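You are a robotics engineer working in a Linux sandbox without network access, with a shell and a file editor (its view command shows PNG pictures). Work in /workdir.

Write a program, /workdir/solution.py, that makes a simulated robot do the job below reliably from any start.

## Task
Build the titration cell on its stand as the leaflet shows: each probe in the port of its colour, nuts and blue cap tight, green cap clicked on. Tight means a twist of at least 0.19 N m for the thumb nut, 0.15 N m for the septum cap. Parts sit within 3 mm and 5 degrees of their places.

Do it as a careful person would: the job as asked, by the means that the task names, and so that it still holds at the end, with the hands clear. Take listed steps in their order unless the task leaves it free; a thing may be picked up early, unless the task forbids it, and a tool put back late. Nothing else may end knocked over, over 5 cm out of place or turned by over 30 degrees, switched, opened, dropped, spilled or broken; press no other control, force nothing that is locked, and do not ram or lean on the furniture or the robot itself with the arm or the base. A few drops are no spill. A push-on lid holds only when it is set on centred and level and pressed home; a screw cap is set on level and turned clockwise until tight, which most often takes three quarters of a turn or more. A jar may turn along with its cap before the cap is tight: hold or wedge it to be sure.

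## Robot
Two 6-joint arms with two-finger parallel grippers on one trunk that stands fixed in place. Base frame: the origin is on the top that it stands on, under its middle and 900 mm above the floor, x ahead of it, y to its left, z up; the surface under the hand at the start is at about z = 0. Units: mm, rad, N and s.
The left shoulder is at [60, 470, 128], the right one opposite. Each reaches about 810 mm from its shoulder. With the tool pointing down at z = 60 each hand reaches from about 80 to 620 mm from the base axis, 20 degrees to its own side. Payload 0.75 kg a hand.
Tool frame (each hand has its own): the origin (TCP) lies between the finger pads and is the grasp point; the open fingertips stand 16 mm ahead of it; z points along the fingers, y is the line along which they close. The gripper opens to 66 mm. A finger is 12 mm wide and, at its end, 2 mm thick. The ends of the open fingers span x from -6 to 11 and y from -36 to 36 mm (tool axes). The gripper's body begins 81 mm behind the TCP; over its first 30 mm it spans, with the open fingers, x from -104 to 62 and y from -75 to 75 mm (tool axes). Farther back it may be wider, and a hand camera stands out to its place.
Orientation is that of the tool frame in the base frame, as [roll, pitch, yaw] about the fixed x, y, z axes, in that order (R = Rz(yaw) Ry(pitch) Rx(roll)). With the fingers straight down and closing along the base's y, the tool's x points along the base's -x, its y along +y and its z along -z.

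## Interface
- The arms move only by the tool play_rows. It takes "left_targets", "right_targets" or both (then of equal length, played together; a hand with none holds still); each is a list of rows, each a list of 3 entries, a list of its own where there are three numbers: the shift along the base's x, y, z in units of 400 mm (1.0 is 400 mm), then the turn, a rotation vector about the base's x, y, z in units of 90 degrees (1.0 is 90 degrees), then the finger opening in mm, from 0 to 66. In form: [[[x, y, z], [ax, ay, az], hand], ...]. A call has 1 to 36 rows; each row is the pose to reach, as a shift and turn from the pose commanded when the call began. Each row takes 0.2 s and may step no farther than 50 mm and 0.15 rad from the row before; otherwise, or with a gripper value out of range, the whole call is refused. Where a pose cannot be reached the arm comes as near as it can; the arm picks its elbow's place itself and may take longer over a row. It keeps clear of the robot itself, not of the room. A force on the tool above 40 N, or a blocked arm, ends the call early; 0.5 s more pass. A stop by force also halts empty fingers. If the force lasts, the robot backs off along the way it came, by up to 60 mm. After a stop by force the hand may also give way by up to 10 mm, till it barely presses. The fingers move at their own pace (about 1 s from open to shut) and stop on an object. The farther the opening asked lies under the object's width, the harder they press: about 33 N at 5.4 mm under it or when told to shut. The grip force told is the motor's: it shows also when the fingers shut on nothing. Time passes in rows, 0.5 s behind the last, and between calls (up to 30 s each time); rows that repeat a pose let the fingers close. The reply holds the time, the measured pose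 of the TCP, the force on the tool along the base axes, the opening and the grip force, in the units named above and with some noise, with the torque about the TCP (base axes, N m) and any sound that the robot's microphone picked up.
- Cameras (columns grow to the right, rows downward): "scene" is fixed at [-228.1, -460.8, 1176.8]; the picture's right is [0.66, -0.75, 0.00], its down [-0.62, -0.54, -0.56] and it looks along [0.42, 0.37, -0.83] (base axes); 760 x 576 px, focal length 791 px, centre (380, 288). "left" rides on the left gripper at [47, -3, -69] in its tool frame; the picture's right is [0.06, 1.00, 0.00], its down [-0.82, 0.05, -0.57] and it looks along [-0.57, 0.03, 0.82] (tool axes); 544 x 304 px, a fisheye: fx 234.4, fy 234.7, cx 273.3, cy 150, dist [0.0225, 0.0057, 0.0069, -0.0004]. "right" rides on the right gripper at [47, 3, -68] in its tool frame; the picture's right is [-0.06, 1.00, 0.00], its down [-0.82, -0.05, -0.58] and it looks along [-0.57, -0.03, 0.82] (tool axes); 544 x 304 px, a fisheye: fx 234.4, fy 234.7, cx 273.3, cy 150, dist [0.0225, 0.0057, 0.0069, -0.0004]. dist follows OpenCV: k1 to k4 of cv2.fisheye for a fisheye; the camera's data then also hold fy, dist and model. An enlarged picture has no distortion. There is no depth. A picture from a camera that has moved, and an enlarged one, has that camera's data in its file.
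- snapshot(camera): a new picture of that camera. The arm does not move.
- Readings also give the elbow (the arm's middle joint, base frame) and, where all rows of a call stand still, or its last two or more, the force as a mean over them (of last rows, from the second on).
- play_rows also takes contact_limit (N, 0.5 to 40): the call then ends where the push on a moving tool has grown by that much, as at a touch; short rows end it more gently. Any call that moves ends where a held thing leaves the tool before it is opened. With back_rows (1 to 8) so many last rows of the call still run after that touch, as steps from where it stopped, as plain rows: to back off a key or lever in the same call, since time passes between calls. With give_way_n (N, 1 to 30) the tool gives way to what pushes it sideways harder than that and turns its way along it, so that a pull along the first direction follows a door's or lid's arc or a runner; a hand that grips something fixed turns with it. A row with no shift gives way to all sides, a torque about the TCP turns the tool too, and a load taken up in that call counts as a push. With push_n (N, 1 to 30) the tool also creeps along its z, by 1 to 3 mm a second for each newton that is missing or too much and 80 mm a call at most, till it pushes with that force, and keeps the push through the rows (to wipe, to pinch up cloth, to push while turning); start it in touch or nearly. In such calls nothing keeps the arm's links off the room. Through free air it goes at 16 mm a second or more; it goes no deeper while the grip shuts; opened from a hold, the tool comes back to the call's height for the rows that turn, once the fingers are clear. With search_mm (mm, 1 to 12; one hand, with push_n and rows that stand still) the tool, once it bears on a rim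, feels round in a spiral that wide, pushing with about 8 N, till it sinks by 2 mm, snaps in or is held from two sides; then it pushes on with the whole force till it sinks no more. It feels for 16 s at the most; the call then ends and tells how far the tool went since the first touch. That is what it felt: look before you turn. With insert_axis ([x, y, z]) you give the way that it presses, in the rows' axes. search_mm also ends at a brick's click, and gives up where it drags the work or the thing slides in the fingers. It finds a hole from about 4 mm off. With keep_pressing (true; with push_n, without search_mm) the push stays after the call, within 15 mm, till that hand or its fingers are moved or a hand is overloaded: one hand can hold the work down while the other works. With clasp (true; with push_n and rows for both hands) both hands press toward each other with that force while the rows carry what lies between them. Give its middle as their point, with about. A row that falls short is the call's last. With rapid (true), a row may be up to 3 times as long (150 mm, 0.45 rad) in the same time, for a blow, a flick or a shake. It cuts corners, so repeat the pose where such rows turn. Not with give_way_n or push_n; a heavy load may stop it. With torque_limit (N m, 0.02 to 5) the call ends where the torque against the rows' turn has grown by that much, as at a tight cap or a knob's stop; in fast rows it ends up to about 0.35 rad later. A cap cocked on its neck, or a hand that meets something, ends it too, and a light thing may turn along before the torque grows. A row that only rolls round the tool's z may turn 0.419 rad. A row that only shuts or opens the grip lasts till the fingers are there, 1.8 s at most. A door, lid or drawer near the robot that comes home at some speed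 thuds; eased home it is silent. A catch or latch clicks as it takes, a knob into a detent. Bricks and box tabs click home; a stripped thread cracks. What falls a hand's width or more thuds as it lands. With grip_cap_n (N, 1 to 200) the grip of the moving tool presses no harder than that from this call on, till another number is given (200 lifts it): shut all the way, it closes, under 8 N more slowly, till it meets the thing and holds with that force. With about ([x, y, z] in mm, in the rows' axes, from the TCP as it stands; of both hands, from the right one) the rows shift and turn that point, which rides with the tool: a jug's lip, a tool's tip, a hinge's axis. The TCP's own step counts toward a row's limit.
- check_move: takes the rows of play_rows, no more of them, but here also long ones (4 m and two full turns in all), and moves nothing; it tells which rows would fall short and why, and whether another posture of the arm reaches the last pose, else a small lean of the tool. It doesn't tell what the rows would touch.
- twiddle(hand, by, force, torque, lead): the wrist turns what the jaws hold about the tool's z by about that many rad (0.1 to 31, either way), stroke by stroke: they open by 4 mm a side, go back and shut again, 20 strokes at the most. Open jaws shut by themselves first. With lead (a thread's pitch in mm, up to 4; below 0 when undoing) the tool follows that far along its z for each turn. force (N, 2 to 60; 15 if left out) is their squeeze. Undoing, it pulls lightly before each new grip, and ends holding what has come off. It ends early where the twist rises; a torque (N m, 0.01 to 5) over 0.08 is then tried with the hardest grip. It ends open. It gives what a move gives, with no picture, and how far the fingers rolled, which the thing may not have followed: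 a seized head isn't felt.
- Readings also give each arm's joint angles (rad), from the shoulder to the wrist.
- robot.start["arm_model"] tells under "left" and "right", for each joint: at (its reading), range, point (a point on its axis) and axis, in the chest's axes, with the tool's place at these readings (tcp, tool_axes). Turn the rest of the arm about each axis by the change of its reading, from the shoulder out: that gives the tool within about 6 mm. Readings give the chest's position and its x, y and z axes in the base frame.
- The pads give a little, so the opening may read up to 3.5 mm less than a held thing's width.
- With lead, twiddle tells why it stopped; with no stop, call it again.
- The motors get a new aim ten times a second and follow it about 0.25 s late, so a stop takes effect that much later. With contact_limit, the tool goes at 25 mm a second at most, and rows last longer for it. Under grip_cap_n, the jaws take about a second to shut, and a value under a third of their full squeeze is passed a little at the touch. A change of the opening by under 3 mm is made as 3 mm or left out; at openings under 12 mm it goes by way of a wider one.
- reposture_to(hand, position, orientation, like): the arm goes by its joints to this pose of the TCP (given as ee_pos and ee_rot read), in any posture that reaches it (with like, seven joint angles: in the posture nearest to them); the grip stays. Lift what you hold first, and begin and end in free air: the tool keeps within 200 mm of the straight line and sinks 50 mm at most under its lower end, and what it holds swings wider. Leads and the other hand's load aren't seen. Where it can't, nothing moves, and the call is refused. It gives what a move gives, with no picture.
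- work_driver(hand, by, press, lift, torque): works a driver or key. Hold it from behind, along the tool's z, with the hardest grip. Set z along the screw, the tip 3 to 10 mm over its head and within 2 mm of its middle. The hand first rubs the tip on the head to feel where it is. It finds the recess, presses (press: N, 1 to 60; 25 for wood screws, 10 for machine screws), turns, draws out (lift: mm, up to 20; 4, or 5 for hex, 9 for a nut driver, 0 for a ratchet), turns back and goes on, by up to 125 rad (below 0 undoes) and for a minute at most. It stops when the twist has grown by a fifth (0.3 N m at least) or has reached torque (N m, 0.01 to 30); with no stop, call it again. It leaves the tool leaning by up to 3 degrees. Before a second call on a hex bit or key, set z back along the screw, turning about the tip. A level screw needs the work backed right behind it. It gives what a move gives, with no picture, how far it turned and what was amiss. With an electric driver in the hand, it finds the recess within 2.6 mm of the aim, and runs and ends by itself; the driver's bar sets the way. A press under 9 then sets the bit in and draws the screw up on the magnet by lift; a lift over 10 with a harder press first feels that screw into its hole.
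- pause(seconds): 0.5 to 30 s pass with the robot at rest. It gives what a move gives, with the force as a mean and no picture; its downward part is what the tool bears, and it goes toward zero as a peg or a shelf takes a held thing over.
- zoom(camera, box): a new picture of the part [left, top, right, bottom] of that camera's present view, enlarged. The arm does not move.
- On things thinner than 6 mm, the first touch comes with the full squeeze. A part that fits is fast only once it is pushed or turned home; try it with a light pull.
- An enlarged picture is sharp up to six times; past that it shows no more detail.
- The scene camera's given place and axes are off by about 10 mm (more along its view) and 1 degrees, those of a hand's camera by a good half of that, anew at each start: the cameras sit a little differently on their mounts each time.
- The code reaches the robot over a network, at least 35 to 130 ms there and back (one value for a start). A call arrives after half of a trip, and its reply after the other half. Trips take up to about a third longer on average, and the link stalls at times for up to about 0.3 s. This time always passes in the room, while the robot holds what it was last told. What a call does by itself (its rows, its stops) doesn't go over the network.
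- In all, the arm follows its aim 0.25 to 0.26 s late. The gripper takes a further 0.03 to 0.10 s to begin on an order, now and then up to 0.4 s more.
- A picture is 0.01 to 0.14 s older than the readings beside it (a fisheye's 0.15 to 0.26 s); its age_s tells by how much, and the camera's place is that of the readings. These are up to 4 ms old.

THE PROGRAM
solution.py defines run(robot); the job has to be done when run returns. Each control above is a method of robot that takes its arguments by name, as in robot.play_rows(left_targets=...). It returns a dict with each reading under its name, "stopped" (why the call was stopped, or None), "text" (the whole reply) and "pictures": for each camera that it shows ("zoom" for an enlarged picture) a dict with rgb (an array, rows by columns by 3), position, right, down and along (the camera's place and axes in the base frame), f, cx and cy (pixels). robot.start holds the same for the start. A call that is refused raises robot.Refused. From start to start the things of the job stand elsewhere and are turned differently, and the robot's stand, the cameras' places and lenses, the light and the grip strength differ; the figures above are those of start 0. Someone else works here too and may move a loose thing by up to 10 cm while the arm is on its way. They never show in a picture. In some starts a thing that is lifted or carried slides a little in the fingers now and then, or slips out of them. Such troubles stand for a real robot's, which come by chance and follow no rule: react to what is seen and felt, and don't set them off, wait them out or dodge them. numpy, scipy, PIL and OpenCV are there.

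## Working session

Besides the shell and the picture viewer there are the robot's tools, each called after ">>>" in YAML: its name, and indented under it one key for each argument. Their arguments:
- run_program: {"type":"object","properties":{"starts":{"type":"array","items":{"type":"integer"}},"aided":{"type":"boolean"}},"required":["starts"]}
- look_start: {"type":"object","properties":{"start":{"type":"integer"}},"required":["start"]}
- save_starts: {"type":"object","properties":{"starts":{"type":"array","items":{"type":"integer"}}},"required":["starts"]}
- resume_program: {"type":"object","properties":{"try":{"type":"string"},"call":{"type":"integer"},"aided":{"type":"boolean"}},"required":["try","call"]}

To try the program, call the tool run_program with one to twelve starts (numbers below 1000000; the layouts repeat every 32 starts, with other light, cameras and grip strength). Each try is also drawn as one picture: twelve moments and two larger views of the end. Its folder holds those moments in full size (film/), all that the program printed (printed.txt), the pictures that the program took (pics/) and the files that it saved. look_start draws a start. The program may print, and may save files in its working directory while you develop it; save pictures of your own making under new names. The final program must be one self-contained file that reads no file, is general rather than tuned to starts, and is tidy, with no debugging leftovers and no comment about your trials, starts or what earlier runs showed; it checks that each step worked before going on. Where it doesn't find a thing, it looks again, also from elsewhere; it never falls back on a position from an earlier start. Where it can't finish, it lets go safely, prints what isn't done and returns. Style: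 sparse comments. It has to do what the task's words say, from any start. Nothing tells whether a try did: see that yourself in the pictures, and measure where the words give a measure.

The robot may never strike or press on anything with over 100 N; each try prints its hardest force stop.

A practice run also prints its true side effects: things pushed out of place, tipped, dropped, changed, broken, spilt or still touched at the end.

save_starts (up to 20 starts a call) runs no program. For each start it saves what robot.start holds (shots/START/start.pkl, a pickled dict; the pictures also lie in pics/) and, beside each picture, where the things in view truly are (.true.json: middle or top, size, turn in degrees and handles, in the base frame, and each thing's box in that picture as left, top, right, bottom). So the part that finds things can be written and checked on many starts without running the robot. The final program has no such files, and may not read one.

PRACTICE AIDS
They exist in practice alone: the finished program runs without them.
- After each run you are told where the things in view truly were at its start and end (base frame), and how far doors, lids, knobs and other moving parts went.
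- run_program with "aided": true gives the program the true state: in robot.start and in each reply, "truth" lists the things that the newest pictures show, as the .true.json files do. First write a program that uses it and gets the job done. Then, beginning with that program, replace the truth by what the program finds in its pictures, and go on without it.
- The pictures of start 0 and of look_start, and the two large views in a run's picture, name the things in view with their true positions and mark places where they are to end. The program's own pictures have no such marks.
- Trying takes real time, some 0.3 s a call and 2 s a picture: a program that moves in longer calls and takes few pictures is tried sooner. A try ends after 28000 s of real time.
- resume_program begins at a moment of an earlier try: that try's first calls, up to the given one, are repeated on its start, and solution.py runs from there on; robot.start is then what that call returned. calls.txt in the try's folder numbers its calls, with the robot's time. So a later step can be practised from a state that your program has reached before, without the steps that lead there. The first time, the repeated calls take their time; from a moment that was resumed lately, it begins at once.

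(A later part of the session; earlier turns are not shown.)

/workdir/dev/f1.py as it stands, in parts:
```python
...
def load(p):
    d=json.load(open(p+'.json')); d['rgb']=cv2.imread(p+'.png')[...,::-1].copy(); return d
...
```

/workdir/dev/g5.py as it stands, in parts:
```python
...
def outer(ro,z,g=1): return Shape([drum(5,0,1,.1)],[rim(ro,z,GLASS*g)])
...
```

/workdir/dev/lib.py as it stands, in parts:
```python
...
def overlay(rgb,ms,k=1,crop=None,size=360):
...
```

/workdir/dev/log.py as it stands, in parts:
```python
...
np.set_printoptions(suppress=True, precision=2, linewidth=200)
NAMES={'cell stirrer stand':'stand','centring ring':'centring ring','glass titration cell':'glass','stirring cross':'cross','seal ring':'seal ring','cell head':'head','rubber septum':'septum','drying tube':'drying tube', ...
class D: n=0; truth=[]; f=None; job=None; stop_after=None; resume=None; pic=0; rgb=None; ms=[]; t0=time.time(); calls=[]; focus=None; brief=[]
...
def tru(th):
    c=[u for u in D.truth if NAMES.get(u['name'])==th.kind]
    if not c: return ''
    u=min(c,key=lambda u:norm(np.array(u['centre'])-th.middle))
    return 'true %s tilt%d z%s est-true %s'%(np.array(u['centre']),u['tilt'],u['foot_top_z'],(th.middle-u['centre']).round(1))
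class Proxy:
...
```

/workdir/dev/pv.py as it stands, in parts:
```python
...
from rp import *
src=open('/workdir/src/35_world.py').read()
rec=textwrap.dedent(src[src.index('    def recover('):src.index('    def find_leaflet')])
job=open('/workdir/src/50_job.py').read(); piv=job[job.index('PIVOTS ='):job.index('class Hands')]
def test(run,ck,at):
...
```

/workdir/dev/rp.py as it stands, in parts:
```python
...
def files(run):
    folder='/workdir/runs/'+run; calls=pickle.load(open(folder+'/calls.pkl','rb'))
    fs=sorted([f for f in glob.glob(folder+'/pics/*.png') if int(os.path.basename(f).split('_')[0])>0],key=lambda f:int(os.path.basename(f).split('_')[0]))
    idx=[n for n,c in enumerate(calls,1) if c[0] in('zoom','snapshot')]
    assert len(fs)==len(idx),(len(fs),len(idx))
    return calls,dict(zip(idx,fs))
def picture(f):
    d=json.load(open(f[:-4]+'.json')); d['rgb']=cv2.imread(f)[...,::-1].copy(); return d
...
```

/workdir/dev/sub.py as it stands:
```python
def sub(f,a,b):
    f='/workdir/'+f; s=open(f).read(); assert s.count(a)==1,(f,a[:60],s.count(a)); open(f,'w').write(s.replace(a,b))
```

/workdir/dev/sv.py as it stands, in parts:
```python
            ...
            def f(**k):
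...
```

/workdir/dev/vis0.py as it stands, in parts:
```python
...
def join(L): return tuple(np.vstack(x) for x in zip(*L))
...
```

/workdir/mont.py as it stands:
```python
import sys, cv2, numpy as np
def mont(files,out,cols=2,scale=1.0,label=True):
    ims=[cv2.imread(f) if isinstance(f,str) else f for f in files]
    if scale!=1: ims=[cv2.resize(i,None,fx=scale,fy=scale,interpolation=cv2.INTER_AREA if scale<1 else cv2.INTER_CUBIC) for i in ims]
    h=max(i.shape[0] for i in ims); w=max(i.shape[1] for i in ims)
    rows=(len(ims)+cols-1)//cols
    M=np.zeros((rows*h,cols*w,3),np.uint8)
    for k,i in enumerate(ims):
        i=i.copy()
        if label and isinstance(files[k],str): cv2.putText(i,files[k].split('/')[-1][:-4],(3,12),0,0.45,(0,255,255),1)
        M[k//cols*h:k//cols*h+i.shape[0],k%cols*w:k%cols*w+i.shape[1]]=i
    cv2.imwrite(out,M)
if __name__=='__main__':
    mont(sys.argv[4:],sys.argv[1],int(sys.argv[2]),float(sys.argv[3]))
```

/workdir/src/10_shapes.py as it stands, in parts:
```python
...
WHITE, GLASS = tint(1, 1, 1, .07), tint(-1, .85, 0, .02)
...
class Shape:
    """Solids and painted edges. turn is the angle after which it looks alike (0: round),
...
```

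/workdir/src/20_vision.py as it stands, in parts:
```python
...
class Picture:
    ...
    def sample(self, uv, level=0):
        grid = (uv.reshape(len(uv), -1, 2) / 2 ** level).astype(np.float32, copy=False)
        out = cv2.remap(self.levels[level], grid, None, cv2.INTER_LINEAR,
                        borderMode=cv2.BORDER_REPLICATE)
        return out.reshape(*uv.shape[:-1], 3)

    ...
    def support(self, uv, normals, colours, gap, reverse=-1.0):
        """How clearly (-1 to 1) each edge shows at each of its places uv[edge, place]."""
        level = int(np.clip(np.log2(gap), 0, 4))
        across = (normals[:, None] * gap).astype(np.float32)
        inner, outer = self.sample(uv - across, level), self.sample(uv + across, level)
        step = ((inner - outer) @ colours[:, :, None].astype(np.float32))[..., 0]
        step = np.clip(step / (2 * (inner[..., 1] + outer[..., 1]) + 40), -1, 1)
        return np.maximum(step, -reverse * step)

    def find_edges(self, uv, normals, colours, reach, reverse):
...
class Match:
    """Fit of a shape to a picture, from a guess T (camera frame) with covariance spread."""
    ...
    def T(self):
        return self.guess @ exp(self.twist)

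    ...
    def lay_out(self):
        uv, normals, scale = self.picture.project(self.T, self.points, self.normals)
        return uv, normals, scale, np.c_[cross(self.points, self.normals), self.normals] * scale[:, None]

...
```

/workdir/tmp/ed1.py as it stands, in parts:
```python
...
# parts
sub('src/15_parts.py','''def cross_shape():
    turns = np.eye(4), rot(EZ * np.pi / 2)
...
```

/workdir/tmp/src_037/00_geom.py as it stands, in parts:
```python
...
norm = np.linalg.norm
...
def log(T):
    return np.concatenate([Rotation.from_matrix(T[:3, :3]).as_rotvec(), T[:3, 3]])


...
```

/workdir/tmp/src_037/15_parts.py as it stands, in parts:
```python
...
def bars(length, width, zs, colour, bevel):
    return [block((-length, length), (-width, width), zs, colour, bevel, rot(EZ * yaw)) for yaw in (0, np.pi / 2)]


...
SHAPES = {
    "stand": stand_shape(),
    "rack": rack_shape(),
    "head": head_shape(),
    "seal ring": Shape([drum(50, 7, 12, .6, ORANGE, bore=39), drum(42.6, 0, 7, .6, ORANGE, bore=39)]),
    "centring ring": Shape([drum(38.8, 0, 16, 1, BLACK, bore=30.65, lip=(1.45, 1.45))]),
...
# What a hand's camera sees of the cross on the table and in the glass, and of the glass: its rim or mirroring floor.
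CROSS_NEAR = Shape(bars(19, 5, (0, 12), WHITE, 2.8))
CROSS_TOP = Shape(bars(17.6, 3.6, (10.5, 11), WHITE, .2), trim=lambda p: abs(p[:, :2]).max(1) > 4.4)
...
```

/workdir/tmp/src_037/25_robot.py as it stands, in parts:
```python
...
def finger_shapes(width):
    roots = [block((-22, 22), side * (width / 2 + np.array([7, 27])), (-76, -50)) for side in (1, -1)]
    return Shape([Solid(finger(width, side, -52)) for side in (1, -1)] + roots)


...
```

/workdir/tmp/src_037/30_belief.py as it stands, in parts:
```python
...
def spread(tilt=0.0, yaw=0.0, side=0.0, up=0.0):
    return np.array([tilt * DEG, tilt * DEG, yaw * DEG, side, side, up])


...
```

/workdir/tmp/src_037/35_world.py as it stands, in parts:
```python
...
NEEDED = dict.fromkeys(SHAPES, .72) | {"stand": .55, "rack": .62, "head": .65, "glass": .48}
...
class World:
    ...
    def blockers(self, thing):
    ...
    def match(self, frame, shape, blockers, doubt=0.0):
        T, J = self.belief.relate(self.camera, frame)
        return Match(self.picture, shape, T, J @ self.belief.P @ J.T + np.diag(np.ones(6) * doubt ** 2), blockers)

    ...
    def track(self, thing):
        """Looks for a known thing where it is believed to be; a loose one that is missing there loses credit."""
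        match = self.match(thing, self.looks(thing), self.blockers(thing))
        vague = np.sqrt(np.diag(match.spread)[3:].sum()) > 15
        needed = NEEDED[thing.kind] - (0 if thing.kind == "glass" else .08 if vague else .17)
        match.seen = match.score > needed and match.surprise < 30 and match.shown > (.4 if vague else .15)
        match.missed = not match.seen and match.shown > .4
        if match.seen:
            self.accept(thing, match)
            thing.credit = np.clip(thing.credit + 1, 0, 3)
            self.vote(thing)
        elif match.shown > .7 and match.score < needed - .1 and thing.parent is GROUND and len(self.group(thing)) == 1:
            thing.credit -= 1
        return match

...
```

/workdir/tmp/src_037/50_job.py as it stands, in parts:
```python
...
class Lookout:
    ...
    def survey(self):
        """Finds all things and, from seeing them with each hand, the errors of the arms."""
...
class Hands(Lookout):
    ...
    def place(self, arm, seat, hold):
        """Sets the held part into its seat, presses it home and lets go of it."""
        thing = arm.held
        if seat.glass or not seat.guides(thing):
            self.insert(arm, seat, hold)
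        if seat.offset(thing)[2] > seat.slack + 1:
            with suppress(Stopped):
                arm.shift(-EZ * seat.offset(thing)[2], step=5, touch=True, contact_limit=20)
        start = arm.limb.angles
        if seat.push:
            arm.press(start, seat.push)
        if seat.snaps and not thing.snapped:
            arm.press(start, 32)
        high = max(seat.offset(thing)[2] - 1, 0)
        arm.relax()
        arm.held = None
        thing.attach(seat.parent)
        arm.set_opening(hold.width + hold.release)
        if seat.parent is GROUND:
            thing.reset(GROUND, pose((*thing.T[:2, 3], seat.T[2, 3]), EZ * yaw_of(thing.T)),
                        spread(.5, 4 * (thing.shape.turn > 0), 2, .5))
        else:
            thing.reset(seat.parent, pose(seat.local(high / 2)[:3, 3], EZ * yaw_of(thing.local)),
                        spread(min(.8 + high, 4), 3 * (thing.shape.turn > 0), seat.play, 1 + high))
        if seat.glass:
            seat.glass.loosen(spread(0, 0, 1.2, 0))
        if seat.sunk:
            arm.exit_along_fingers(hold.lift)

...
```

View /workdir/tmp/m.png

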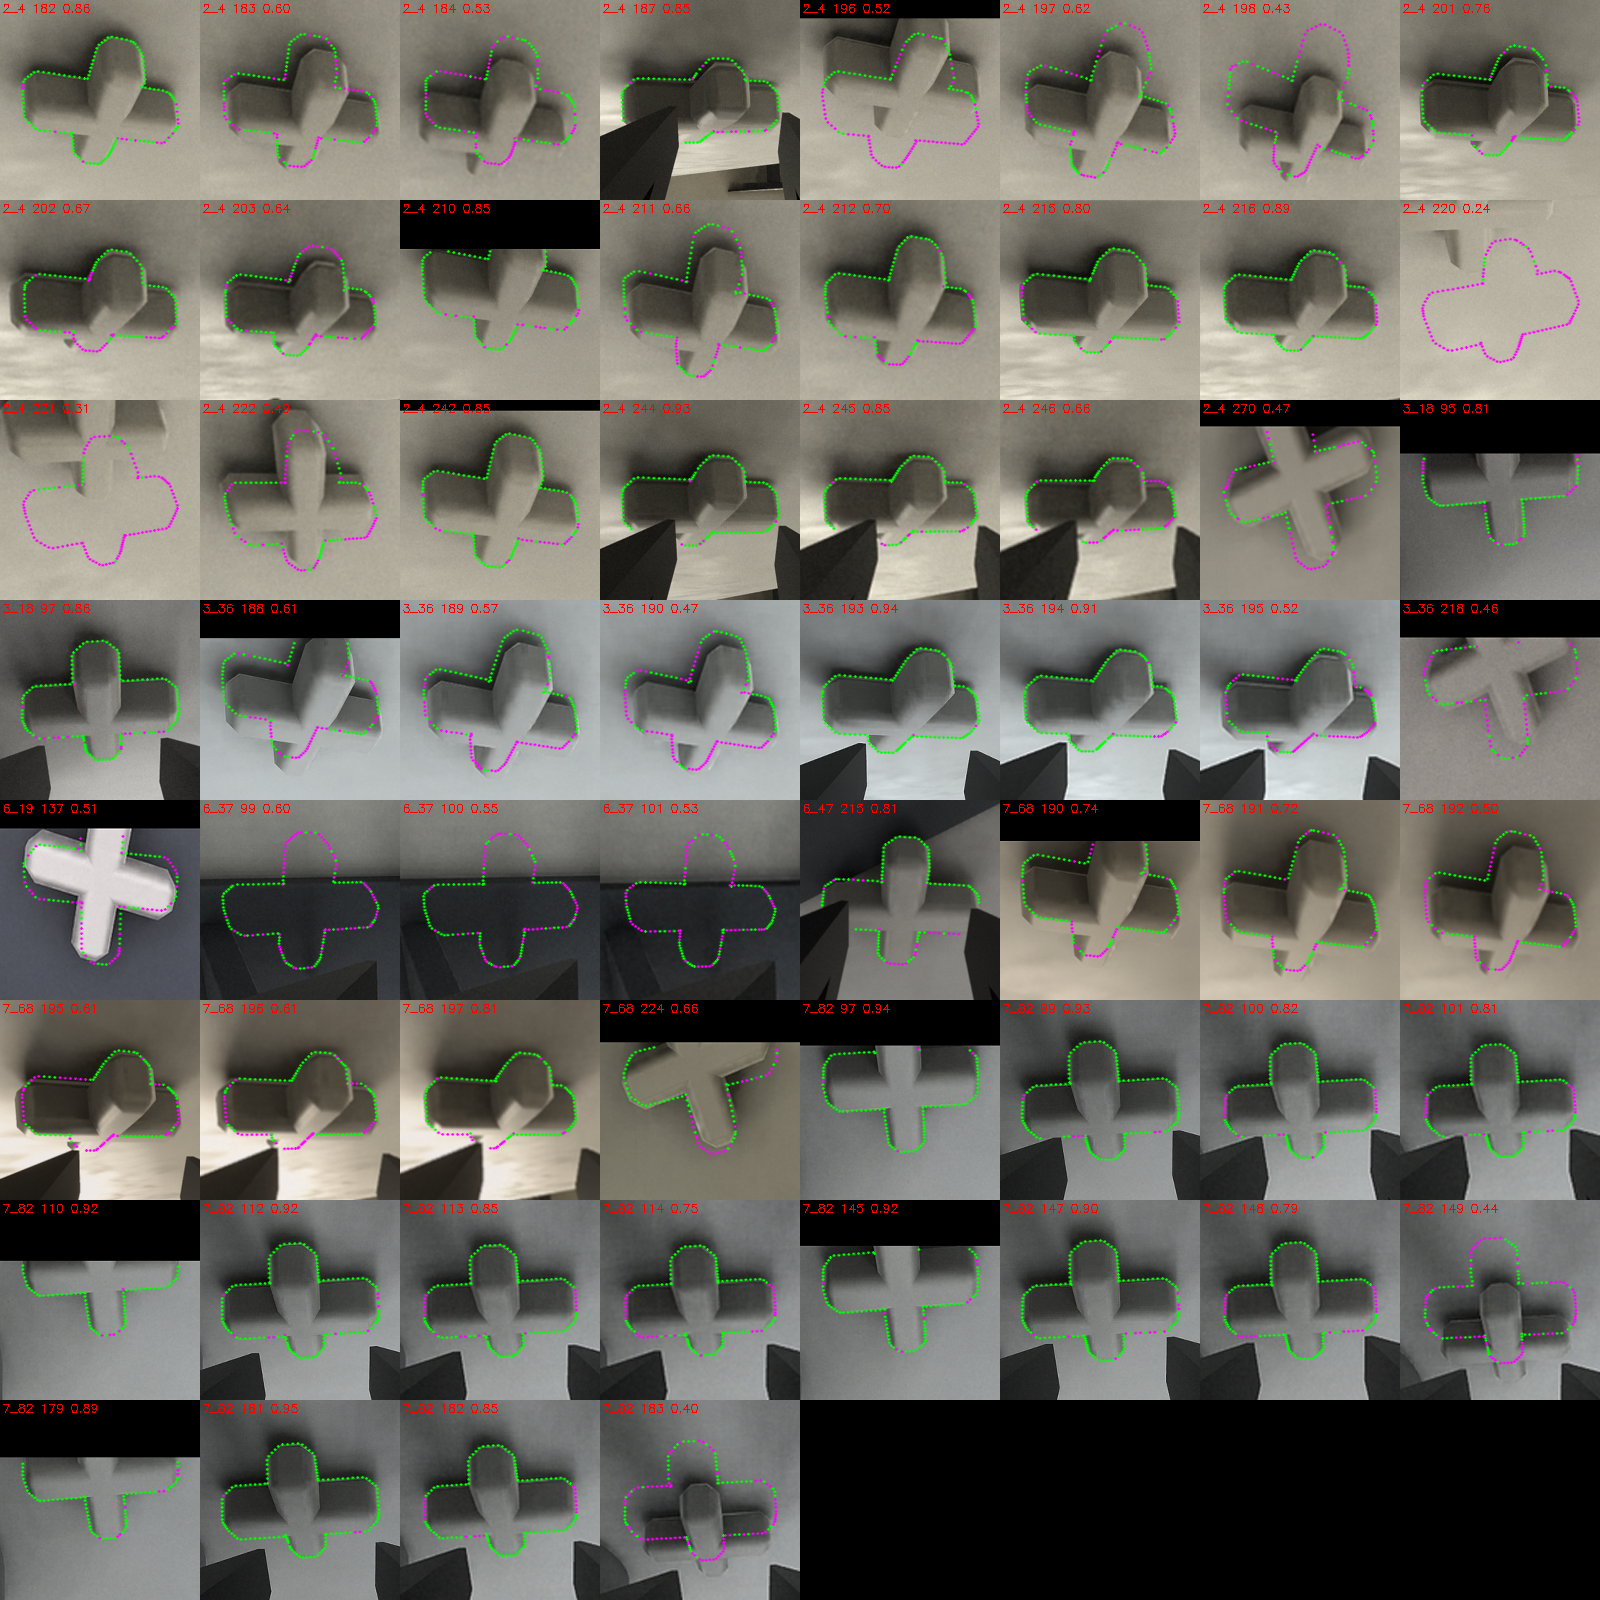

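```bash
cd /workdir/dev; python - <<'E'
from sub import sub
sub('src/20_vision.py','''        step = np.clip(step / (2 * (inner[..., 1] + outer[..., 1]) + 40), -1, 1)
        return np.maximum(step, -reverse * step)
''','''        return np.clip(np.maximum(step, -reverse * step) / (2 * (inner[..., 1] + outer[..., 1]) + 40), -1, 1)
''')
E
cat > cx2.py <<'E'
from lib import *
from rp import picture
data=pickle.load(open('cx1.pkl','rb'))
B=lambda k,r:Shape(bars(19,5,(0,12),WHITE*k,2.8),reverse=r)
V={'old':B(1,-1),'r.2':B(1,.2),'r.35':B(1,.35),'r.5':B(1,.5),'k.7r.5':B(.7,.5),'k.7r.35':B(.7,.35)}
ims=[];good=[]
for d in data:
    p=picture(d['file']); P=Picture(p,d['balance']); bl=[(finger_shapes(round(d['width'])),d['tool'],.5)]
    ms={k:Match(P,s,d['T'],d['spread'],bl) for k,s in V.items()}
    o=ms['old']
    if o.score<.62 and o.count>12:
        print(d['run'],d['n'],'tilt%2.0f'%d['tilt'],'sig%4.1f'%np.sqrt(np.diag(d['spread'])[3:].sum()),*['%s %.2f/%2.0f'%(k,m.score,m.surprise) for k,m in ms.items()])
        m=ms[sys.argv[1]]; im=overlay(p['rgb'],[m],crop=m,size=200); cv2.putText(im,'%s %d %.2f'%(d['run'][2:].replace('_start','_'),d['n'],m.score),(2,12),0,.4,(0,0,255),1); ims.append(im)
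    else: good.append([m.score for m in ms.values()])
print(np.sort(good,axis=0)[:8])
while len(ims)%8: ims.append(ims[0]*0)
cv2.imwrite('/workdir/tmp/m.png',np.vstack([np.hstack(ims[i:i+8]) for i in range(0,len(ims),8)]))
E
python cx2.py r.35
```

```text
032_start4 182 tilt49 sig 5.8 old 0.41/ 6 r.2 0.75/ 2 r.35 0.79/ 2 r.5 0.66/ 2 k.7r.5 0.76/ 2 k.7r.35 0.73/ 2
032_start4 183 tilt49 sig 9.5 old 0.32/ 6 r.2 0.69/ 1 r.35 0.59/ 0 r.5 0.61/ 0 k.7r.5 0.57/ 0 k.7r.35 0.51/ 0
032_start4 184 tilt49 sig12.1 old 0.28/ 7 r.2 0.45/ 0 r.35 0.43/ 2 r.5 0.49/ 1 k.7r.5 0.48/ 0 k.7r.35 0.46/ 0
032_start4 187 tilt50 sig 7.5 old 0.58/ 6 r.2 0.59/ 4 r.35 0.74/ 2 r.5 0.79/ 2 k.7r.5 0.74/ 2 k.7r.35 0.56/ 8
032_start4 196 tilt54 sig 7.7 old 0.39/ 2 r.2 0.42/ 2 r.35 0.45/ 3 r.5 0.65/14 k.7r.5 0.61/14 k.7r.35 0.39/ 2
032_start4 197 tilt54 sig10.7 old 0.30/ 1 r.2 0.32/ 4 r.35 0.34/12 r.5 0.48/ 9 k.7r.5 0.34/11 k.7r.35 0.56/10
032_start4 198 tilt54 sig13.1 old 0.31/ 0 r.2 0.31/ 2 r.35 0.40/ 9 r.5 0.35/11 k.7r.5 0.37/11 k.7r.35 0.35/12
032_start4 201 tilt56 sig 5.6 old 0.44/ 2 r.2 0.54/ 6 r.35 0.67/ 6 r.5 0.76/ 6 k.7r.5 0.63/ 6 k.7r.35 0.57/ 6
032_start4 202 tilt56 sig 9.3 old 0.42/ 4 r.2 0.71/ 4 r.35 0.77/ 4 r.5 0.69/ 3 k.7r.5 0.77/ 4 k.7r.35 0.73/ 4
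032_start4 203 tilt56 sig12.0 old 0.43/ 7 r.2 0.44/ 7 r.35 0.52/11 r.5 0.48/ 9 k.7r.5 0.49/ 9 k.7r.35 0.57/10
032_start4 210 tilt56 sig 9.7 old 0.42/ 1 r.2 0.39/ 1 r.35 0.68/ 4 r.5 0.73/ 4 k.7r.5 0.60/ 4 k.7r.35 0.59/ 4
032_start4 211 tilt56 sig12.3 old 0.34/ 0 r.2 0.49/ 5 r.35 0.64/ 5 r.5 0.60/ 5 k.7r.5 0.64/ 5 k.7r.35 0.56/ 5
032_start4 212 tilt56 sig14.4 old 0.27/16 r.2 0.66/ 2 r.35 0.46/ 6 r.5 0.46/ 3 k.7r.5 0.45/ 6 k.7r.35 0.47/ 4
032_start4 215 tilt57 sig 6.7 old 0.37/ 5 r.2 0.64/ 4 r.35 0.68/ 8 r.5 0.73/ 8 k.7r.5 0.64/ 5 k.7r.35 0.67/ 4
032_start4 216 tilt57 sig10.0 old 0.62/ 9 r.2 0.59/ 6 r.35 0.63/ 4 r.5 0.87/ 3 k.7r.5 0.61/ 5 k.7r.35 0.58/ 4
032_start4 220 tilt54 sig 2.3 old 0.17/ 0 r.2 0.18/ 0 r.35 0.19/ 0 r.5 0.21/ 1 k.7r.5 0.14/ 0 k.7r.35 0.13/ 0
032_start4 221 tilt55 sig 7.8 old 0.24/ 5 r.2 0.26/ 5 r.35 0.27/ 5 r.5 0.29/ 5 k.7r.5 0.21/ 5 k.7r.35 0.20/ 5
032_start4 222 tilt55 sig10.8 old 0.21/ 3 r.2 0.46/32 r.35 0.60/29 r.5 0.45/25 k.7r.5 0.37/28 k.7r.35 0.43/30
032_start4 242 tilt49 sig 2.7 old 0.61/ 3 r.2 0.78/ 4 r.35 0.80/ 4 r.5 0.82/ 4 k.7r.5 0.77/ 4 k.7r.35 0.76/ 4
032_start4 244 tilt48 sig 1.1 old 0.43/ 6 r.2 0.73/ 1 r.35 0.79/ 1 r.5 0.85/ 1 k.7r.5 0.79/ 1 k.7r.35 0.75/ 1
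032_start4 245 tilt48 sig 7.6 old 0.28/13 r.2 0.71/ 0 r.35 0.72/ 2 r.5 0.71/ 2 k.7r.5 0.70/ 2 k.7r.35 0.66/ 1
032_start4 246 tilt48 sig10.7 old 0.53/17 r.2 0.52/17 r.35 0.54/ 4 r.5 0.54/ 4 k.7r.5 0.55/ 4 k.7r.35 0.59/ 3
032_start4 270 tilt13 sig 3.1 old 0.27/16 r.2 0.35/16 r.35 0.36/14 r.5 0.46/16 k.7r.5 0.38/14 k.7r.35 0.37/16
033_start18 95 tilt40 sig 3.4 old 0.59/ 2 r.2 0.78/ 2 r.35 0.81/ 2 r.5 0.81/ 2 k.7r.5 0.78/ 2 k.7r.35 0.77/ 2
033_start18 97 tilt40 sig 1.3 old 0.60/ 1 r.2 0.76/ 2 r.35 0.81/ 2 r.5 0.84/ 2 k.7r.5 0.78/ 2 k.7r.35 0.75/ 2
033_start36 188 tilt49 sig 5.9 old 0.34/10 r.2 0.80/ 5 r.35 0.83/ 5 r.5 0.53/ 2 k.7r.5 0.55/ 2 k.7r.35 0.77/ 5
033_start36 189 tilt49 sig 7.6 old 0.26/ 7 r.2 0.75/ 1 r.35 0.39/ 3 r.5 0.41/ 2 k.7r.5 0.39/ 3 k.7r.35 0.73/ 1
033_start36 190 tilt49 sig10.4 old 0.20/ 3 r.2 0.43/ 2 r.35 0.43/ 2 r.5 0.31/ 2 k.7r.5 0.43/ 2 k.7r.35 0.40/ 2
033_start36 193 tilt48 sig 2.8 old 0.19/ 7 r.2 0.73/ 8 r.35 0.82/ 8 r.5 0.87/ 8 k.7r.5 0.81/ 8 k.7r.35 0.76/ 8
033_start36 194 tilt48 sig 7.5 old 0.42/17 r.2 0.74/ 1 r.35 0.49/ 1 r.5 0.50/ 1 k.7r.5 0.48/ 1 k.7r.35 0.43/ 1
033_start36 195 tilt48 sig10.3 old 0.36/12 r.2 0.73/ 1 r.35 0.51/ 1 r.5 0.53/ 1 k.7r.5 0.50/ 1 k.7r.35 0.47/ 1
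033_start36 218 tilt13 sig 3.1 old 0.28/ 7 r.2 0.40/ 8 r.35 0.47/11 r.5 0.38/ 6 k.7r.5 0.33/ 6 k.7r.35 0.31/ 6
036_start19 137 tilt13 sig 3.2 old 0.33/16 r.2 0.40/18 r.35 0.44/18 r.5 0.50/17 k.7r.5 0.44/18 k.7r.35 0.40/18
036_start37 99 tilt32 sig 2.1 old 0.33/ 1 r.2 0.43/ 2 r.35 0.51/ 2 r.5 0.53/ 2 k.7r.5 0.42/ 2 k.7r.35 0.40/ 3
036_start37 100 tilt32 sig 7.3 old 0.36/ 9 r.2 0.42/ 8 r.35 0.41/ 3 r.5 0.53/10 k.7r.5 0.40/ 1 k.7r.35 0.39/ 8
036_start37 101 tilt32 sig10.2 old 0.40/ 8 r.2 0.34/ 5 r.35 0.40/ 9 r.5 0.42/ 3 k.7r.5 0.33/ 9 k.7r.35 0.26/ 7
036_start47 215 tilt15 sig 1.4 old 0.57/ 2 r.2 0.71/ 3 r.35 0.77/ 3 r.5 0.78/ 3 k.7r.5 0.73/ 3 k.7r.35 0.71/ 3
037_start68 190 tilt52 sig 5.8 old 0.36/ 4 r.2 0.54/ 1 r.35 0.68/ 1 r.5 0.72/ 1 k.7r.5 0.66/ 1 k.7r.35 0.58/ 1
037_start68 191 tilt51 sig 7.6 old 0.26/10 r.2 0.59/ 1 r.35 0.68/ 0 r.5 0.70/ 1 k.7r.5 0.66/ 0 k.7r.35 0.61/ 0
037_start68 192 tilt52 sig10.4 old 0.20/ 8 r.2 0.58/ 0 r.35 0.65/ 0 r.5 0.64/ 0 k.7r.5 0.64/ 0 k.7r.35 0.61/ 0
037_start68 195 tilt51 sig 2.8 old 0.32/ 3 r.2 0.53/ 2 r.35 0.57/ 2 r.5 0.59/ 2 k.7r.5 0.56/ 2 k.7r.35 0.54/ 2
037_start68 196 tilt51 sig 7.4 old 0.24/ 6 r.2 0.71/ 4 r.35 0.76/ 4 r.5 0.59/ 1 k.7r.5 0.74/ 4 k.7r.35 0.72/ 4
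037_start68 197 tilt51 sig10.2 old 0.18/13 r.2 0.56/ 1 r.35 0.76/ 2 r.5 0.36/ 5 k.7r.5 0.35/ 5 k.7r.35 0.70/ 2
037_start68 224 tilt13 sig 3.1 old 0.24/12 r.2 0.43/15 r.35 0.48/15 r.5 0.53/15 k.7r.5 0.48/15 k.7r.35 0.45/15
037_start82 97 tilt39 sig 3.4 old 0.57/ 2 r.2 0.56/ 1 r.35 0.86/ 1 r.5 0.93/ 2 k.7r.5 0.87/ 2 k.7r.35 0.77/ 1
037_start82 99 tilt40 sig 1.5 old 0.44/ 0 r.2 0.77/ 4 r.35 0.85/ 5 r.5 0.89/ 5 k.7r.5 0.84/ 5 k.7r.35 0.79/ 4
037_start82 100 tilt40 sig 7.2 old 0.23/11 r.2 0.39/ 2 r.35 0.46/ 2 r.5 0.54/ 2 k.7r.5 0.47/ 2 k.7r.35 0.44/ 2
037_start82 101 tilt40 sig10.0 old 0.28/ 3 r.2 0.38/ 2 r.35 0.41/ 2 r.5 0.44/ 2 k.7r.5 0.38/ 2 k.7r.35 0.38/ 2
037_start82 110 tilt44 sig 2.7 old 0.61/ 0 r.2 0.63/ 0 r.35 0.88/ 1 r.5 0.91/ 2 k.7r.5 0.87/ 1 k.7r.35 0.82/ 1
037_start82 112 tilt45 sig 1.4 old 0.50/ 4 r.2 0.74/ 5 r.35 0.81/ 5 r.5 0.86/ 5 k.7r.5 0.81/ 5 k.7r.35 0.76/ 5
037_start82 113 tilt45 sig 7.2 old 0.30/12 r.2 0.32/ 2 r.35 0.37/ 2 r.5 0.42/ 2 k.7r.5 0.38/ 2 k.7r.35 0.35/ 2
037_start82 114 tilt45 sig10.0 old 0.22/ 8 r.2 0.38/ 1 r.35 0.35/ 1 r.5 0.42/ 1 k.7r.5 0.35/ 1 k.7r.35 0.40/ 1
037_start82 145 tilt40 sig 2.5 old 0.59/ 0 r.2 0.55/ 0 r.35 0.88/ 1 r.5 0.91/ 1 k.7r.5 0.86/ 1 k.7r.35 0.54/ 0
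037_start82 147 tilt40 sig 1.3 old 0.41/ 1 r.2 0.76/ 2 r.35 0.82/ 2 r.5 0.86/ 2 k.7r.5 0.81/ 2 k.7r.35 0.77/ 2
037_start82 148 tilt40 sig 7.1 old 0.33/ 9 r.2 0.33/ 1 r.35 0.41/ 2 r.5 0.45/ 2 k.7r.5 0.41/ 2 k.7r.35 0.37/ 2
037_start82 149 tilt40 sig10.0 old 0.29/ 8 r.2 0.35/ 2 r.35 0.41/ 2 r.5 0.36/ 2 k.7r.5 0.40/ 2 k.7r.35 0.36/ 2
037_start82 179 tilt44 sig 2.5 old 0.56/ 0 r.2 0.59/ 0 r.35 0.81/ 1 r.5 0.85/ 1 k.7r.5 0.78/ 1 k.7r.35 0.56/ 0
037_start82 181 tilt45 sig 1.3 old 0.44/ 2 r.2 0.74/ 2 r.35 0.84/ 3 r.5 0.89/ 3 k.7r.5 0.83/ 3 k.7r.35 0.77/ 2
037_start82 182 tilt45 sig 7.1 old 0.25/12 r.2 0.33/ 3 r.35 0.43/ 3 r.5 0.49/ 3 k.7r.5 0.44/ 3 k.7r.35 0.37/ 3
037_start82 183 tilt45 sig10.0 old 0.25/ 6 r.2 0.44/ 1 r.35 0.41/ 2 r.5 0.48/ 2 k.7r.5 0.42/ 2 k.7r.35 0.44/ 0
[[0.65 0.75 0.83 0.84 0.82 0.76]
 [0.66 0.8  0.85 0.87 0.82 0.8 ]
 [0.68 0.81 0.85 0.88 0.82 0.81]
 [0.73 0.82 0.85 0.88 0.83 0.81]
 [0.74 0.82 0.86 0.88 0.83 0.82]
 [0.74 0.83 0.86 0.88 0.84 0.82]
 [0.76 0.84 0.87 0.89 0.85 0.82]
 [0.76 0.86 0.87 0.9  0.86 0.85]]
```

```bash
cd /workdir/dev; python - <<'E'
from sub import sub
sub('src/20_vision.py','''        return np.clip(np.maximum(step, -reverse * step) / (2 * (inner[..., 1] + outer[..., 1]) + 40), -1, 1)
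''','''        step = np.clip(step / (2 * (inner[..., 1] + outer[..., 1]) + 40), -1, 1)
        return np.maximum(step, -reverse * step)
''')
sub('src/15_parts.py','''CROSS_NEAR = Shape(bars(19, 5, (0, 12), WHITE, 2.8))''','''CROSS_NEAR = Shape(bars(19, 5, (0, 12), WHITE, 2.8), reverse=.5)''')
sub('src/35_world.py','''        needed = NEEDED[thing.kind] - (0 if thing.kind == "glass" else .08 if vague else .17)
''','''        needed = NEEDED[thing.kind] - (0 if thing.kind == "glass" else .08 if vague or match.shape.reverse > 0 else .17)
''')
sub('src/50_job.py','''spread(.5, 4 * (thing.shape.turn > 0), 2, .5))''','''spread(.5, 8 * (thing.shape.turn > 0), 2.5, .5))''')
E
cat > nm1.py <<'E'
"""Views of things on the mat in the surveys, with the runs' final estimate as the guess."""
from sv import *
out=[]
for run in [f.split('/')[3] for f in sorted(glob.glob('/workdir/runs/03[367]_*/log.txt'))]:
    calls,pics=files(run); T=[]
    for c in calls[:60]:
        for u in c[2].get('truth') or []:
            if u['name'] in('thumb nut',) and u['foot_top_z'][0]>1.5 and not any(np.hypot(*np.subtract(v['centre'],u['centre'])[:2])<5 for v in T): T.append(u)
    if not T: continue
    def patch(ns):
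        W=ns['World']; W.find_leaflet=lambda s:None; old=W.track_all; da=W.discover_all
        def ta(self):
            r=old(self); n=ns['D'].n; back=ns['inv'](self.camera.T)
            for u in T:
                near=[t for t in self.things if t.kind=='nut' and t.known and np.linalg.norm(t.middle-u['centre'])<30]
                th=near[0] if near else type('X',(),{'kind':'nut','parent':None})()
                P=back@(th.T if near else ns['pose']((*u['centre'][:2],4)))
                bl=self.blockers(th)
                m=ns['Match'](self.picture,ns['SHAPES']['nut'],P,np.diag(ns['spread'](.5,0,2 if near else 8,1)**2),bl)
                if m.shown>.7 and m.score:
                    uv,nor,sc,_=m.lay_out(); k=m.points[:,0]**2+m.points[:,1]**2>100
                    if k.sum()>5: out.append(dict(run=run,n=n,src=self.source,score=m.score,known=bool(near),inner=np.median(self.picture.sample((uv-nor*1.5)[k]),axis=0),outer=np.median(self.picture.sample((uv+nor*1.5)[k]),axis=0),T=m.T,file=pics[n],balance=self.balance[self.source],scale=np.median(sc)))
            return r
        W.track_all=ta
    survey(run,patch)
    o=[d for d in out if d['run']==run]
    print(run,len(T),' '.join('%s%d'%(d['src'][0],d['score']*100) for d in o),np.median([d['inner'] for d in o],axis=0).round(),np.median([d['outer'] for d in o],axis=0).round(),flush=True)
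pickle.dump(out,open('/workdir/dev/nm1.pkl','wb'))
E
time timeout 570 python nm1.py
```

```text
033_start10 1 s100 s82 l72 r78 r67 r72 s100 [29. 29. 31.] [46. 47. 51.]
033_start11 1 l84 l87 r98 r100 [30. 30. 33.] [42. 44. 48.]
033_start12 2 s100 s100 s86 s87 s85 s84 s97 l92 l68 l100 r90 r32 r75 r43 r41 r65 r52 r78 s100 s100 [20. 21. 23.] [29. 31. 35.]
033_start15 1 s81 s76 s65 l53 l64 l98 l85 r92 s85 [25. 24. 23.] [37. 38. 42.]
033_start36 1 s88 s89 l90 l88 l98 r89 r85 s88 [40. 40. 41.] [129. 126. 124.]
033_start5 1 s97 s74 s71 l88 l96 r87 r71 s97 [38. 38. 40.] [49. 51. 55.]
033_start6 2 s16 s21 s73 s81 s74 s80 s72 l77 l96 l69 l74 r75 r31 r72 r92 r52 s79 s76 [31. 32. 33.] [43. 45. 48.]
033_start9 2 s100 s100 s100 s100 s100 s100 s100 l88 l89 l100 l100 l99 r13 r99 r100 r100 r86 r100 r97 r100 r100 s100 s100 [33. 33. 34.] [49. 52. 56.]
036_start11 1 l84 l87 r93 r100 [30. 31. 33.] [42. 44. 48.]
036_start16 1 l96 l100 r88 r100 [43. 44. 46.] [55. 58. 63.]
036_start19 1 s64 s49 s47 l55 l76 s64 [25. 25. 26.] [56. 57. 57.]
036_start37 1 s88 s84 s82 l95 l100 r82 r87 s88 [30. 30. 32.] [41. 43. 47.]
036_start42 1 s100 s81 l87 r82 r78 r71 s100 [35. 35. 37.] [51. 52. 57.]
036_start47 1 s91 s83 l69 l88 s89 [31. 31. 33.] [48. 50. 56.]
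036_start49 1 s100 s100 s96 s96 l90 l100 r81 r89 s100 [29. 28. 27.] [147. 147. 148.]
036_start8 1 s100 s100 s100 l92 l99 l100 r92 r88 r97 s100 [29. 30. 32.] [43. 46. 50.]
037_start64 1 s98 s99 s98 l87 l95 l86 r81 r81 s100 [24. 24. 26.] [33. 35. 38.]
037_start68 1 s86 s86 s85 l75 l72 l92 r94 r81 s87 [34. 34. 32.] [128. 125. 124.]
037_start70 2 s100 s85 s96 s100 s97 s97 s97 l84 l95 l100 l100 r89 r93 r77 r98 r100 r85 s100 s84 [26. 26. 28.] [34. 35. 39.]
037_start73 2 s100 s96 s93 s87 s82 s90 l64 l100 l88 l99 l86 r61 r78 r64 r42 r85 r76 r90 r75 s100 s100 [29. 29. 30.] [39. 41. 45.]
037_start76 2 l87 l83 l79 l37 r89 r31 r65 r43 r22 r48 r56 r55 [32. 32. 35.] [36. 38. 42.]
037_start79 1 s33 s74 s73 l69 l62 l86 r95 s80 [31. 31. 31.] [46. 49. 53.]
037_start81 1 s100 s97 s96 l96 l93 r87 r88 s100 [28. 27. 27.] [70. 71. 71.]
real	3m7.755s
user	3m5.888s
sys	0m0.656s
```

```bash
cd /workdir/dev; cat > nm2.py <<'E'
from lib import *
from rp import picture
data=[d for d in pickle.load(open('nm1.pkl','rb')) if d['score']<.75]
ims=[]
for d in data:
    p=picture(d['file']); P=Picture(p,d['balance']); m=Match(P,SHAPES['nut'],d['T'],np.diag(spread(.5,0,1,1)**2),[])
    rgb=(p['rgb'].astype(float)*3).clip(0,255).astype(np.uint8)
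    im=overlay(rgb,[m],crop=m,size=160); cv2.putText(im,'%s %d%s %.2f'%(d['run'][2:].replace('_start','_'),d['n'],d['src'][0],m.score),(2,12),0,.4,(0,0,255),1); ims.append(im)
while len(ims)%10: ims.append(ims[0]*0)
cv2.imwrite('/workdir/tmp/m.png',np.vstack([np.hstack(ims[i:i+10]) for i in range(0,len(ims),10)]))
E
python nm2.py
```

```text
(no output)
```

View /workdir/tmp/m.png

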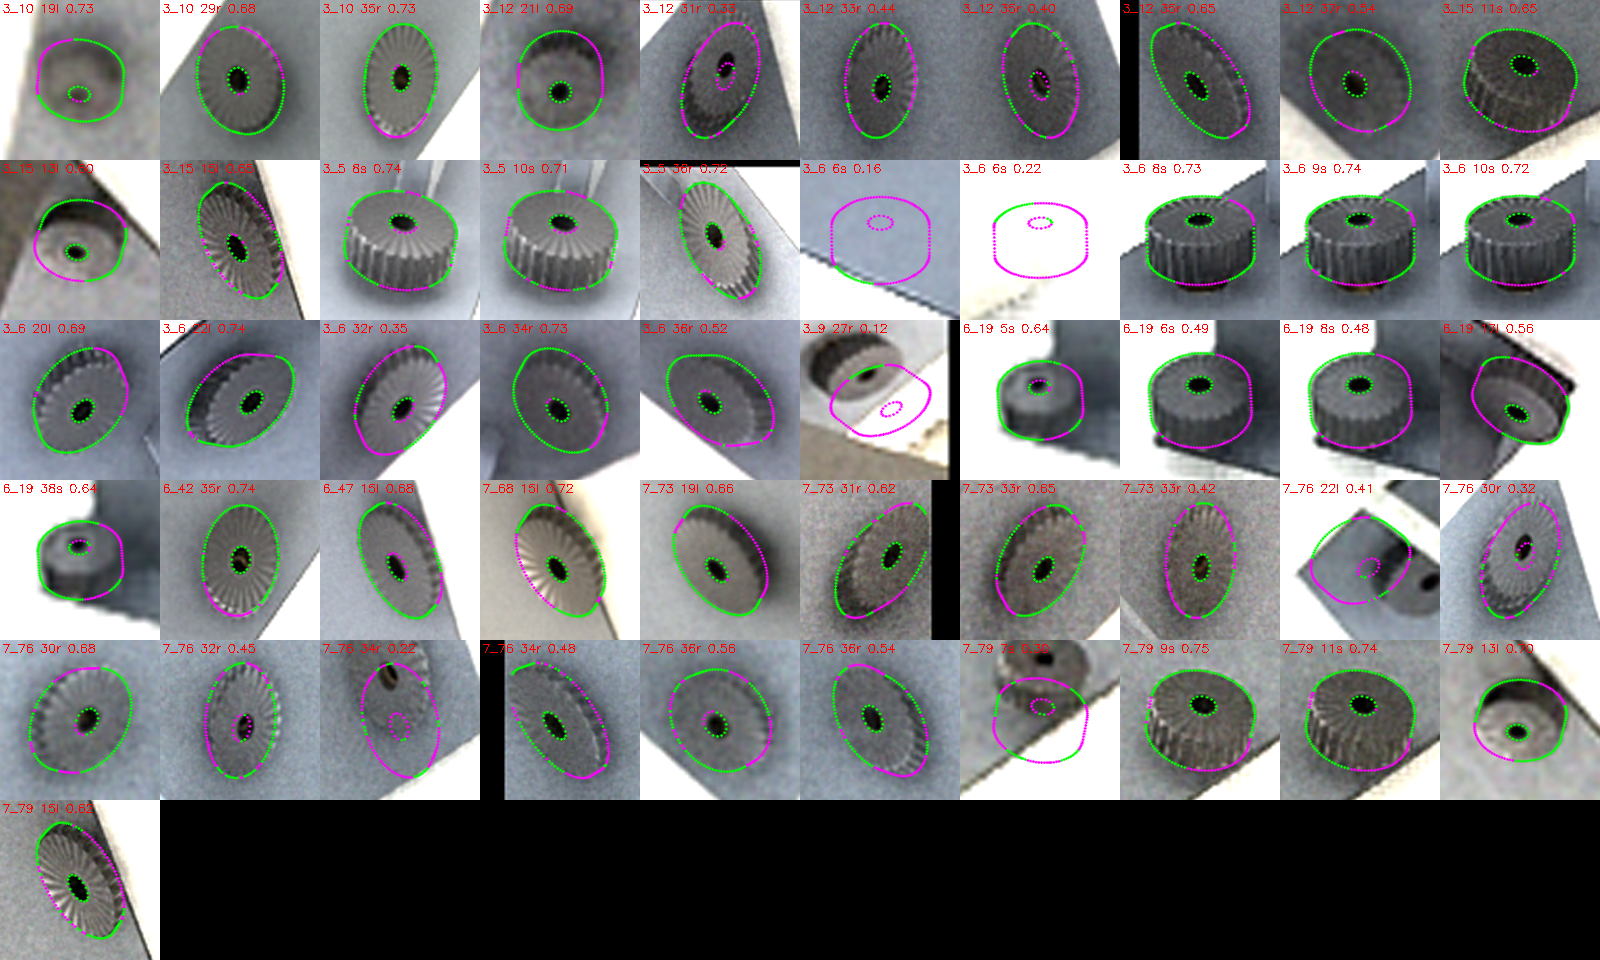

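```bash
cd /workdir/dev; cat > s2.py <<'E'
from sv import *
import time
for run in sys.argv[1:]:
    res=[]
    def patch(ns):
        W=ns['World']; old=W.track_all; fl=W.find_leaflet
        def ta(self):
            r=old(self); keep=self.leaflet,self.leaflet_score; self.leaflet_score=0.05; t=time.process_time(); fl(self)
            if self.leaflet_score>.05: res.append((self.source[0],float(self.leaflet_score),self.leaflet[:2,3].copy(),ns['yaw_of'](self.leaflet)*57.3,time.process_time()-t))
            self.leaflet,self.leaflet_score=keep; return r
        W.track_all=ta
    ns,J,calls,n=survey(run,patch)
    b=max(res,key=lambda r:r[1]); L=J.world.leaflet
    print(run,'used',np.linalg.norm(L[:2,3]-b[2]).round() if L is not None else None,' '.join('%s%d:%s'%(r[0],r[1]*100,'%d,%d'%(d,r[3]-b[3]) if d<80 else 'X') for r in res for d in [np.linalg.norm(r[2]-b[2])]),'%.1fs'%np.mean([r[4] for r in res]),flush=True)
E
(timeout 570 python s2.py $(ls ../runs | grep 037_) > ../tmp/s2a.txt 2>&1 &  timeout 570 python s2.py $(ls ../runs | grep 036_) > ../tmp/s2b.txt 2>&1; wait); cat ../tmp/s2a.txt ../tmp/s2b.txt
```

```text
037_start64 used 16.0 s81:0,0 s68:23,0 s45:X s40:X s41:X l38:X l38:X l39:X l69:19,0 l42:X l37:X r38:X r38:X r49:X r61:15,-3 r33:X r39:X s80:15,-3 1.4s
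037_start65 used 38.0 s72:0,0 s44:X s55:36,0 s37:X s43:12,-12 l39:X l34:X l37:X l61:32,-3 l47:X l37:X r39:X r40:X r43:X r69:26,-3 r34:X r36:X s70:38,-3 1.4s
037_start67 used 12.0 s77:0,0 s78:0,0 s38:X s44:X s34:X l40:X l41:X l38:X l41:X l55:20,3 l39:11,3 r38:X r37:X r39:X r36:X r39:12,3 r41:X s75:12,3 1.5s
037_start68 used 36.0 s76:0,0 s75:36,0 s37:X s60:43,0 s35:X l35:X l44:X l36:X l41:X l39:X l37:X r38:X r39:X r38:36,0 r44:60,-9 r37:X r37:X s74:36,0 1.4s
037_start70 used 0.0 s83:29,0 s79:18,0 s42:X s44:X s42:X l36:X l43:77,189 l36:X l66:11,0 l41:X l34:X r38:66,27 r40:X r39:X r41:X r35:X r36:X s85:0,0 1.5s
037_start71 used 24.0 s86:0,0 s80:8,0 s36:X s61:8,0 s42:X l37:X l36:X l34:X l60:8,0 l45:X l33:X r38:X r45:X r36:X r62:19,0 r35:X r37:X s86:23,0 1.4s
037_start73 used 0.0 s77:24,0 s35:X s47:4,3 s36:X s42:X l35:X l42:X l34:X l67:0,0 l39:X l36:X r36:X r41:X r42:X r55:11,0 r34:X r35:X s81:0,0 1.3s
037_start76 used 547.0 s42:X s30:X s34:X s38:X s38:X l36:X l43:X l37:X l58:9,3 l40:X l34:X r37:X r39:X r40:X r61:0,0 r35:X r38:X s43:X 1.3s
037_start77 used 0.0 s85:41,0 s80:35,0 s42:X s41:X s35:X l36:X l51:8,0 l45:5,3 l54:8,0 l42:X l33:X r36:X r36:X r39:X r37:X r39:8,0 r35:X s85:0,0 1.6s
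037_start79 used 0.0 s70:X s37:X s54:8,0 s39:X s37:X l38:X l40:X l37:X l41:X l59:8,0 l36:X r40:X r40:X r42:X r45:16,-6 r38:X r39:0,0 s77:0,0 1.5s
037_start81 used 0.0 s84:8,0 s40:X s50:8,0 s39:X s41:X l39:X l38:X l37:X l45:X l49:X l38:X r39:X r42:X r44:X r37:X r37:X r38:X s84:0,0 1.6s
037_start82 used 0.0 s78:35,0 s46:16,-3 s34:X s40:X s34:X l37:X l39:X l37:X l77:0,0 l40:X l33:X r36:X r42:X r41:X r51:0,0 r38:X r35:X s78:0,0 1.6s
036_start11 used 17.0 s86:8,-3 s87:0,0 s34:X s49:0,0 s41:X l37:X l58:1,-3 l41:11,0 l58:10,-3 l43:X l39:X r36:X r38:X r41:X r41:41,15 r38:X r36:X s86:16,-3 1.3s
036_start16 used 0.0 s56:27,0 s56:26,0 s36:X s40:X s36:X l38:X l37:X l35:X l78:0,0 l37:X l34:X r39:X r42:X r43:X r67:0,0 r38:X r37:X s55:0,0 1.2s
036_start19 used 9.0 s83:8,0 s84:0,0 s32:X s37:X s32:X l37:X l38:X l36:X l50:11,0 l52:16,-3 l34:X r38:X r44:X r39:X r60:11,0 r35:X r36:X s84:8,0 1.4s
036_start2 used 0.0 s85:23,0 s80:0,0 s54:7,-3 s44:X s35:X l40:15,6 l43:X l36:X l73:0,0 l38:X l33:X r42:X r42:X r48:X r65:7,-3 r36:X r36:X s87:0,0 1.4s
036_start35 used 0.0 s81:8,0 s73:7,0 s40:X s61:12,-3 s36:X l39:X l41:X l35:X l44:X l65:0,0 l42:0,0 r42:X r39:X r39:X r41:X r35:X r37:X s83:0,0 1.5s
036_start37 used 0.0 s77:25,0 s51:11,0 s55:19,0 s36:X s32:X l33:X l42:X l37:X l70:0,0 l39:X l37:X r39:X r42:X r44:X r80:0,0 r41:X r36:X s87:0,0 1.3s
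036_start42 used 21.0 s81:25,0 s84:0,0 s41:X s42:X s40:X l40:X l33:X l33:X l69:17,0 l36:X l34:X r48:X r44:X r38:X r56:21,-3 r39:X r36:X s84:21,-3 1.3s
036_start46 used 49.0 s86:0,0 s77:32,0 s51:21,-6 s45:X s45:X l38:30,12 l65:48,0 l38:X l42:35,-6 l41:X l34:X r36:X r40:X r45:X r41:X r35:X r40:X s83:48,0 1.4s
036_start47 used 0.0 s86:13,-3 s36:X s55:23,0 s37:X s42:X l37:X l41:X l35:X l43:X l53:8,0 l38:24,-9 r41:X r39:X r39:X r44:X r35:0,0 r38:5,-3 s87:0,0 1.6s
036_start49 used 0.0 s82:33,-3 s37:X s78:11,0 s38:X s35:X l39:X l38:X l37:X l44:X l47:X l38:X r36:X r41:X r42:X r40:X r37:X r32:X s85:0,0 1.6s
036_start50 used 0.0 s78:16,0 s39:X s59:23,0 s29:66,-18 s36:X l38:X l35:X l35:X l67:9,3 l44:X l35:X r42:X r40:X r42:X r51:4,3 r35:X r35:X s78:0,0 1.5s
036_start8 used 17.0 s85:0,0 s36:X s60:11,0 s30:X s34:X l48:11,3 l41:X l36:X l62:7,3 l39:X l33:X r41:X r37:X r42:X r41:X r36:X r36:X s83:17,0 1.4s
```

```bash
cd /workdir; python - <<'E'
import glob,re
for f in sorted(glob.glob('runs/03[367]_*/log.txt')):
    on=None; out=[]; L=open(f).readlines()
    for i,l in enumerate(L):
        if 'PICK' in l:
            m=re.search(r'PICK (.*) (l|r)\w+ slope (\S+) \[(.*)\]',l); z=float(m[4].split()[2]); on=m[1] if z<110 and m[1] not in('cross','rack') else None
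            if on: cur=[m[1],m[2]+m[3],'z%d'%z]; out.append(cur)
        if 'PLACE' in l or 'FIND' in l or 'TURN' in l: on=None
        if on and re.search(r'# [lr] ',l):
            ms=re.findall(r' %s(\d+)/(\d+)(!\(\d+\))?'%on[:4],l)
            if ms: b=max(ms,key=lambda m:int(m[0])); cur.append(b[0]+b[2])
            else: cur.append('0!')
    bad=[c for c in out if any('!' in s or int(s)<(68 if c[0]!='glass' else 55) for s in c[3:])]
    print(f.split('/')[1],*[' '.join(c)+';' for c in bad])
E
```

```text
033_start1 dosing tip l45 z63 0! 0! 100 100; electrode r52 z67 0! 0! 96 95;
033_start10 drying tube r0 z101 67 68;
033_start11
033_start12 glass l24 z41 39!(100) 42!(100) 38!(91) 44!(79) 54;
033_start13 green cap l24 z9 96 3!(100) 2!(100) 2!(100);
033_start15 centring ring r0 z8 77 2!(77) 2!(76) 3!(76); electrode r40 z67 0! 90!(14) 98 94;
033_start18 electrode r40 z66 0! 0! 98 97;
033_start36 electrode r45 z67 0! 93 95;
033_start5 glass l0 z41 9!(76) 8!(72) 0!(53); dosing tip l45 z63 0! 0! 100 100;
033_start6 glass l0 z41 8!(75) 6!(56) 4!(56); nut l12 z12 59 78; dosing tip l45 z62 0! 0! 100 100; electrode r45 z66 0! 0! 98 98;
033_start7 glass l0 z41 10!(77) 15!(78) 11!(54);
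033_start9 head l0 z16 100 2!(87) 2!(87) 0!(85); electrode r52 z67 0! 84 95;
036_start11
036_start16 electrode l52 z65 0! 0! 96 97;
036_start19 nut r24 z3 20!(80) 20!(67) 23!(69); nut r24 z10 64 68;
036_start2
036_start35 nut l0 z8 90 2!(100) 2!(100) 17!(59);
036_start37 dosing tip l45 z63 0! 0! 100 100;
036_start42 nut r0 z12 66 72; drying tube r12 z101 63 68;
036_start46 nut l24 z8 63 67;
036_start47 seal ring r12 z5 87 1!(74) 1!(74) 1!(74); electrode r40 z67 0! 0! 98 96;
036_start49 glass r51* z41 50 32!(83) 37!(79) 29!(100);
036_start50 dosing tip l40 z63 0! 100 100;
036_start8 electrode l40 z67 92!(12) 89 96;
037_start64
037_start65 electrode r52 z67 0! 92 97;
037_start67 glass r40 z41 72 53; electrode r40 z67 0! 0! 97 96;
037_start68 electrode r45 z67 0! 90 96;
037_start70
037_start71 glass l0 z40 98!(78) 96 98;
037_start73 nut l0 z12 63 73; dosing tip l45 z63 0! 100 100; electrode r45 z67 0! 0! 85 94;
037_start76
037_start77
037_start79
037_start81 glass r51* z41 54 39!(100) 44!(92) 45!(92);
037_start82
```

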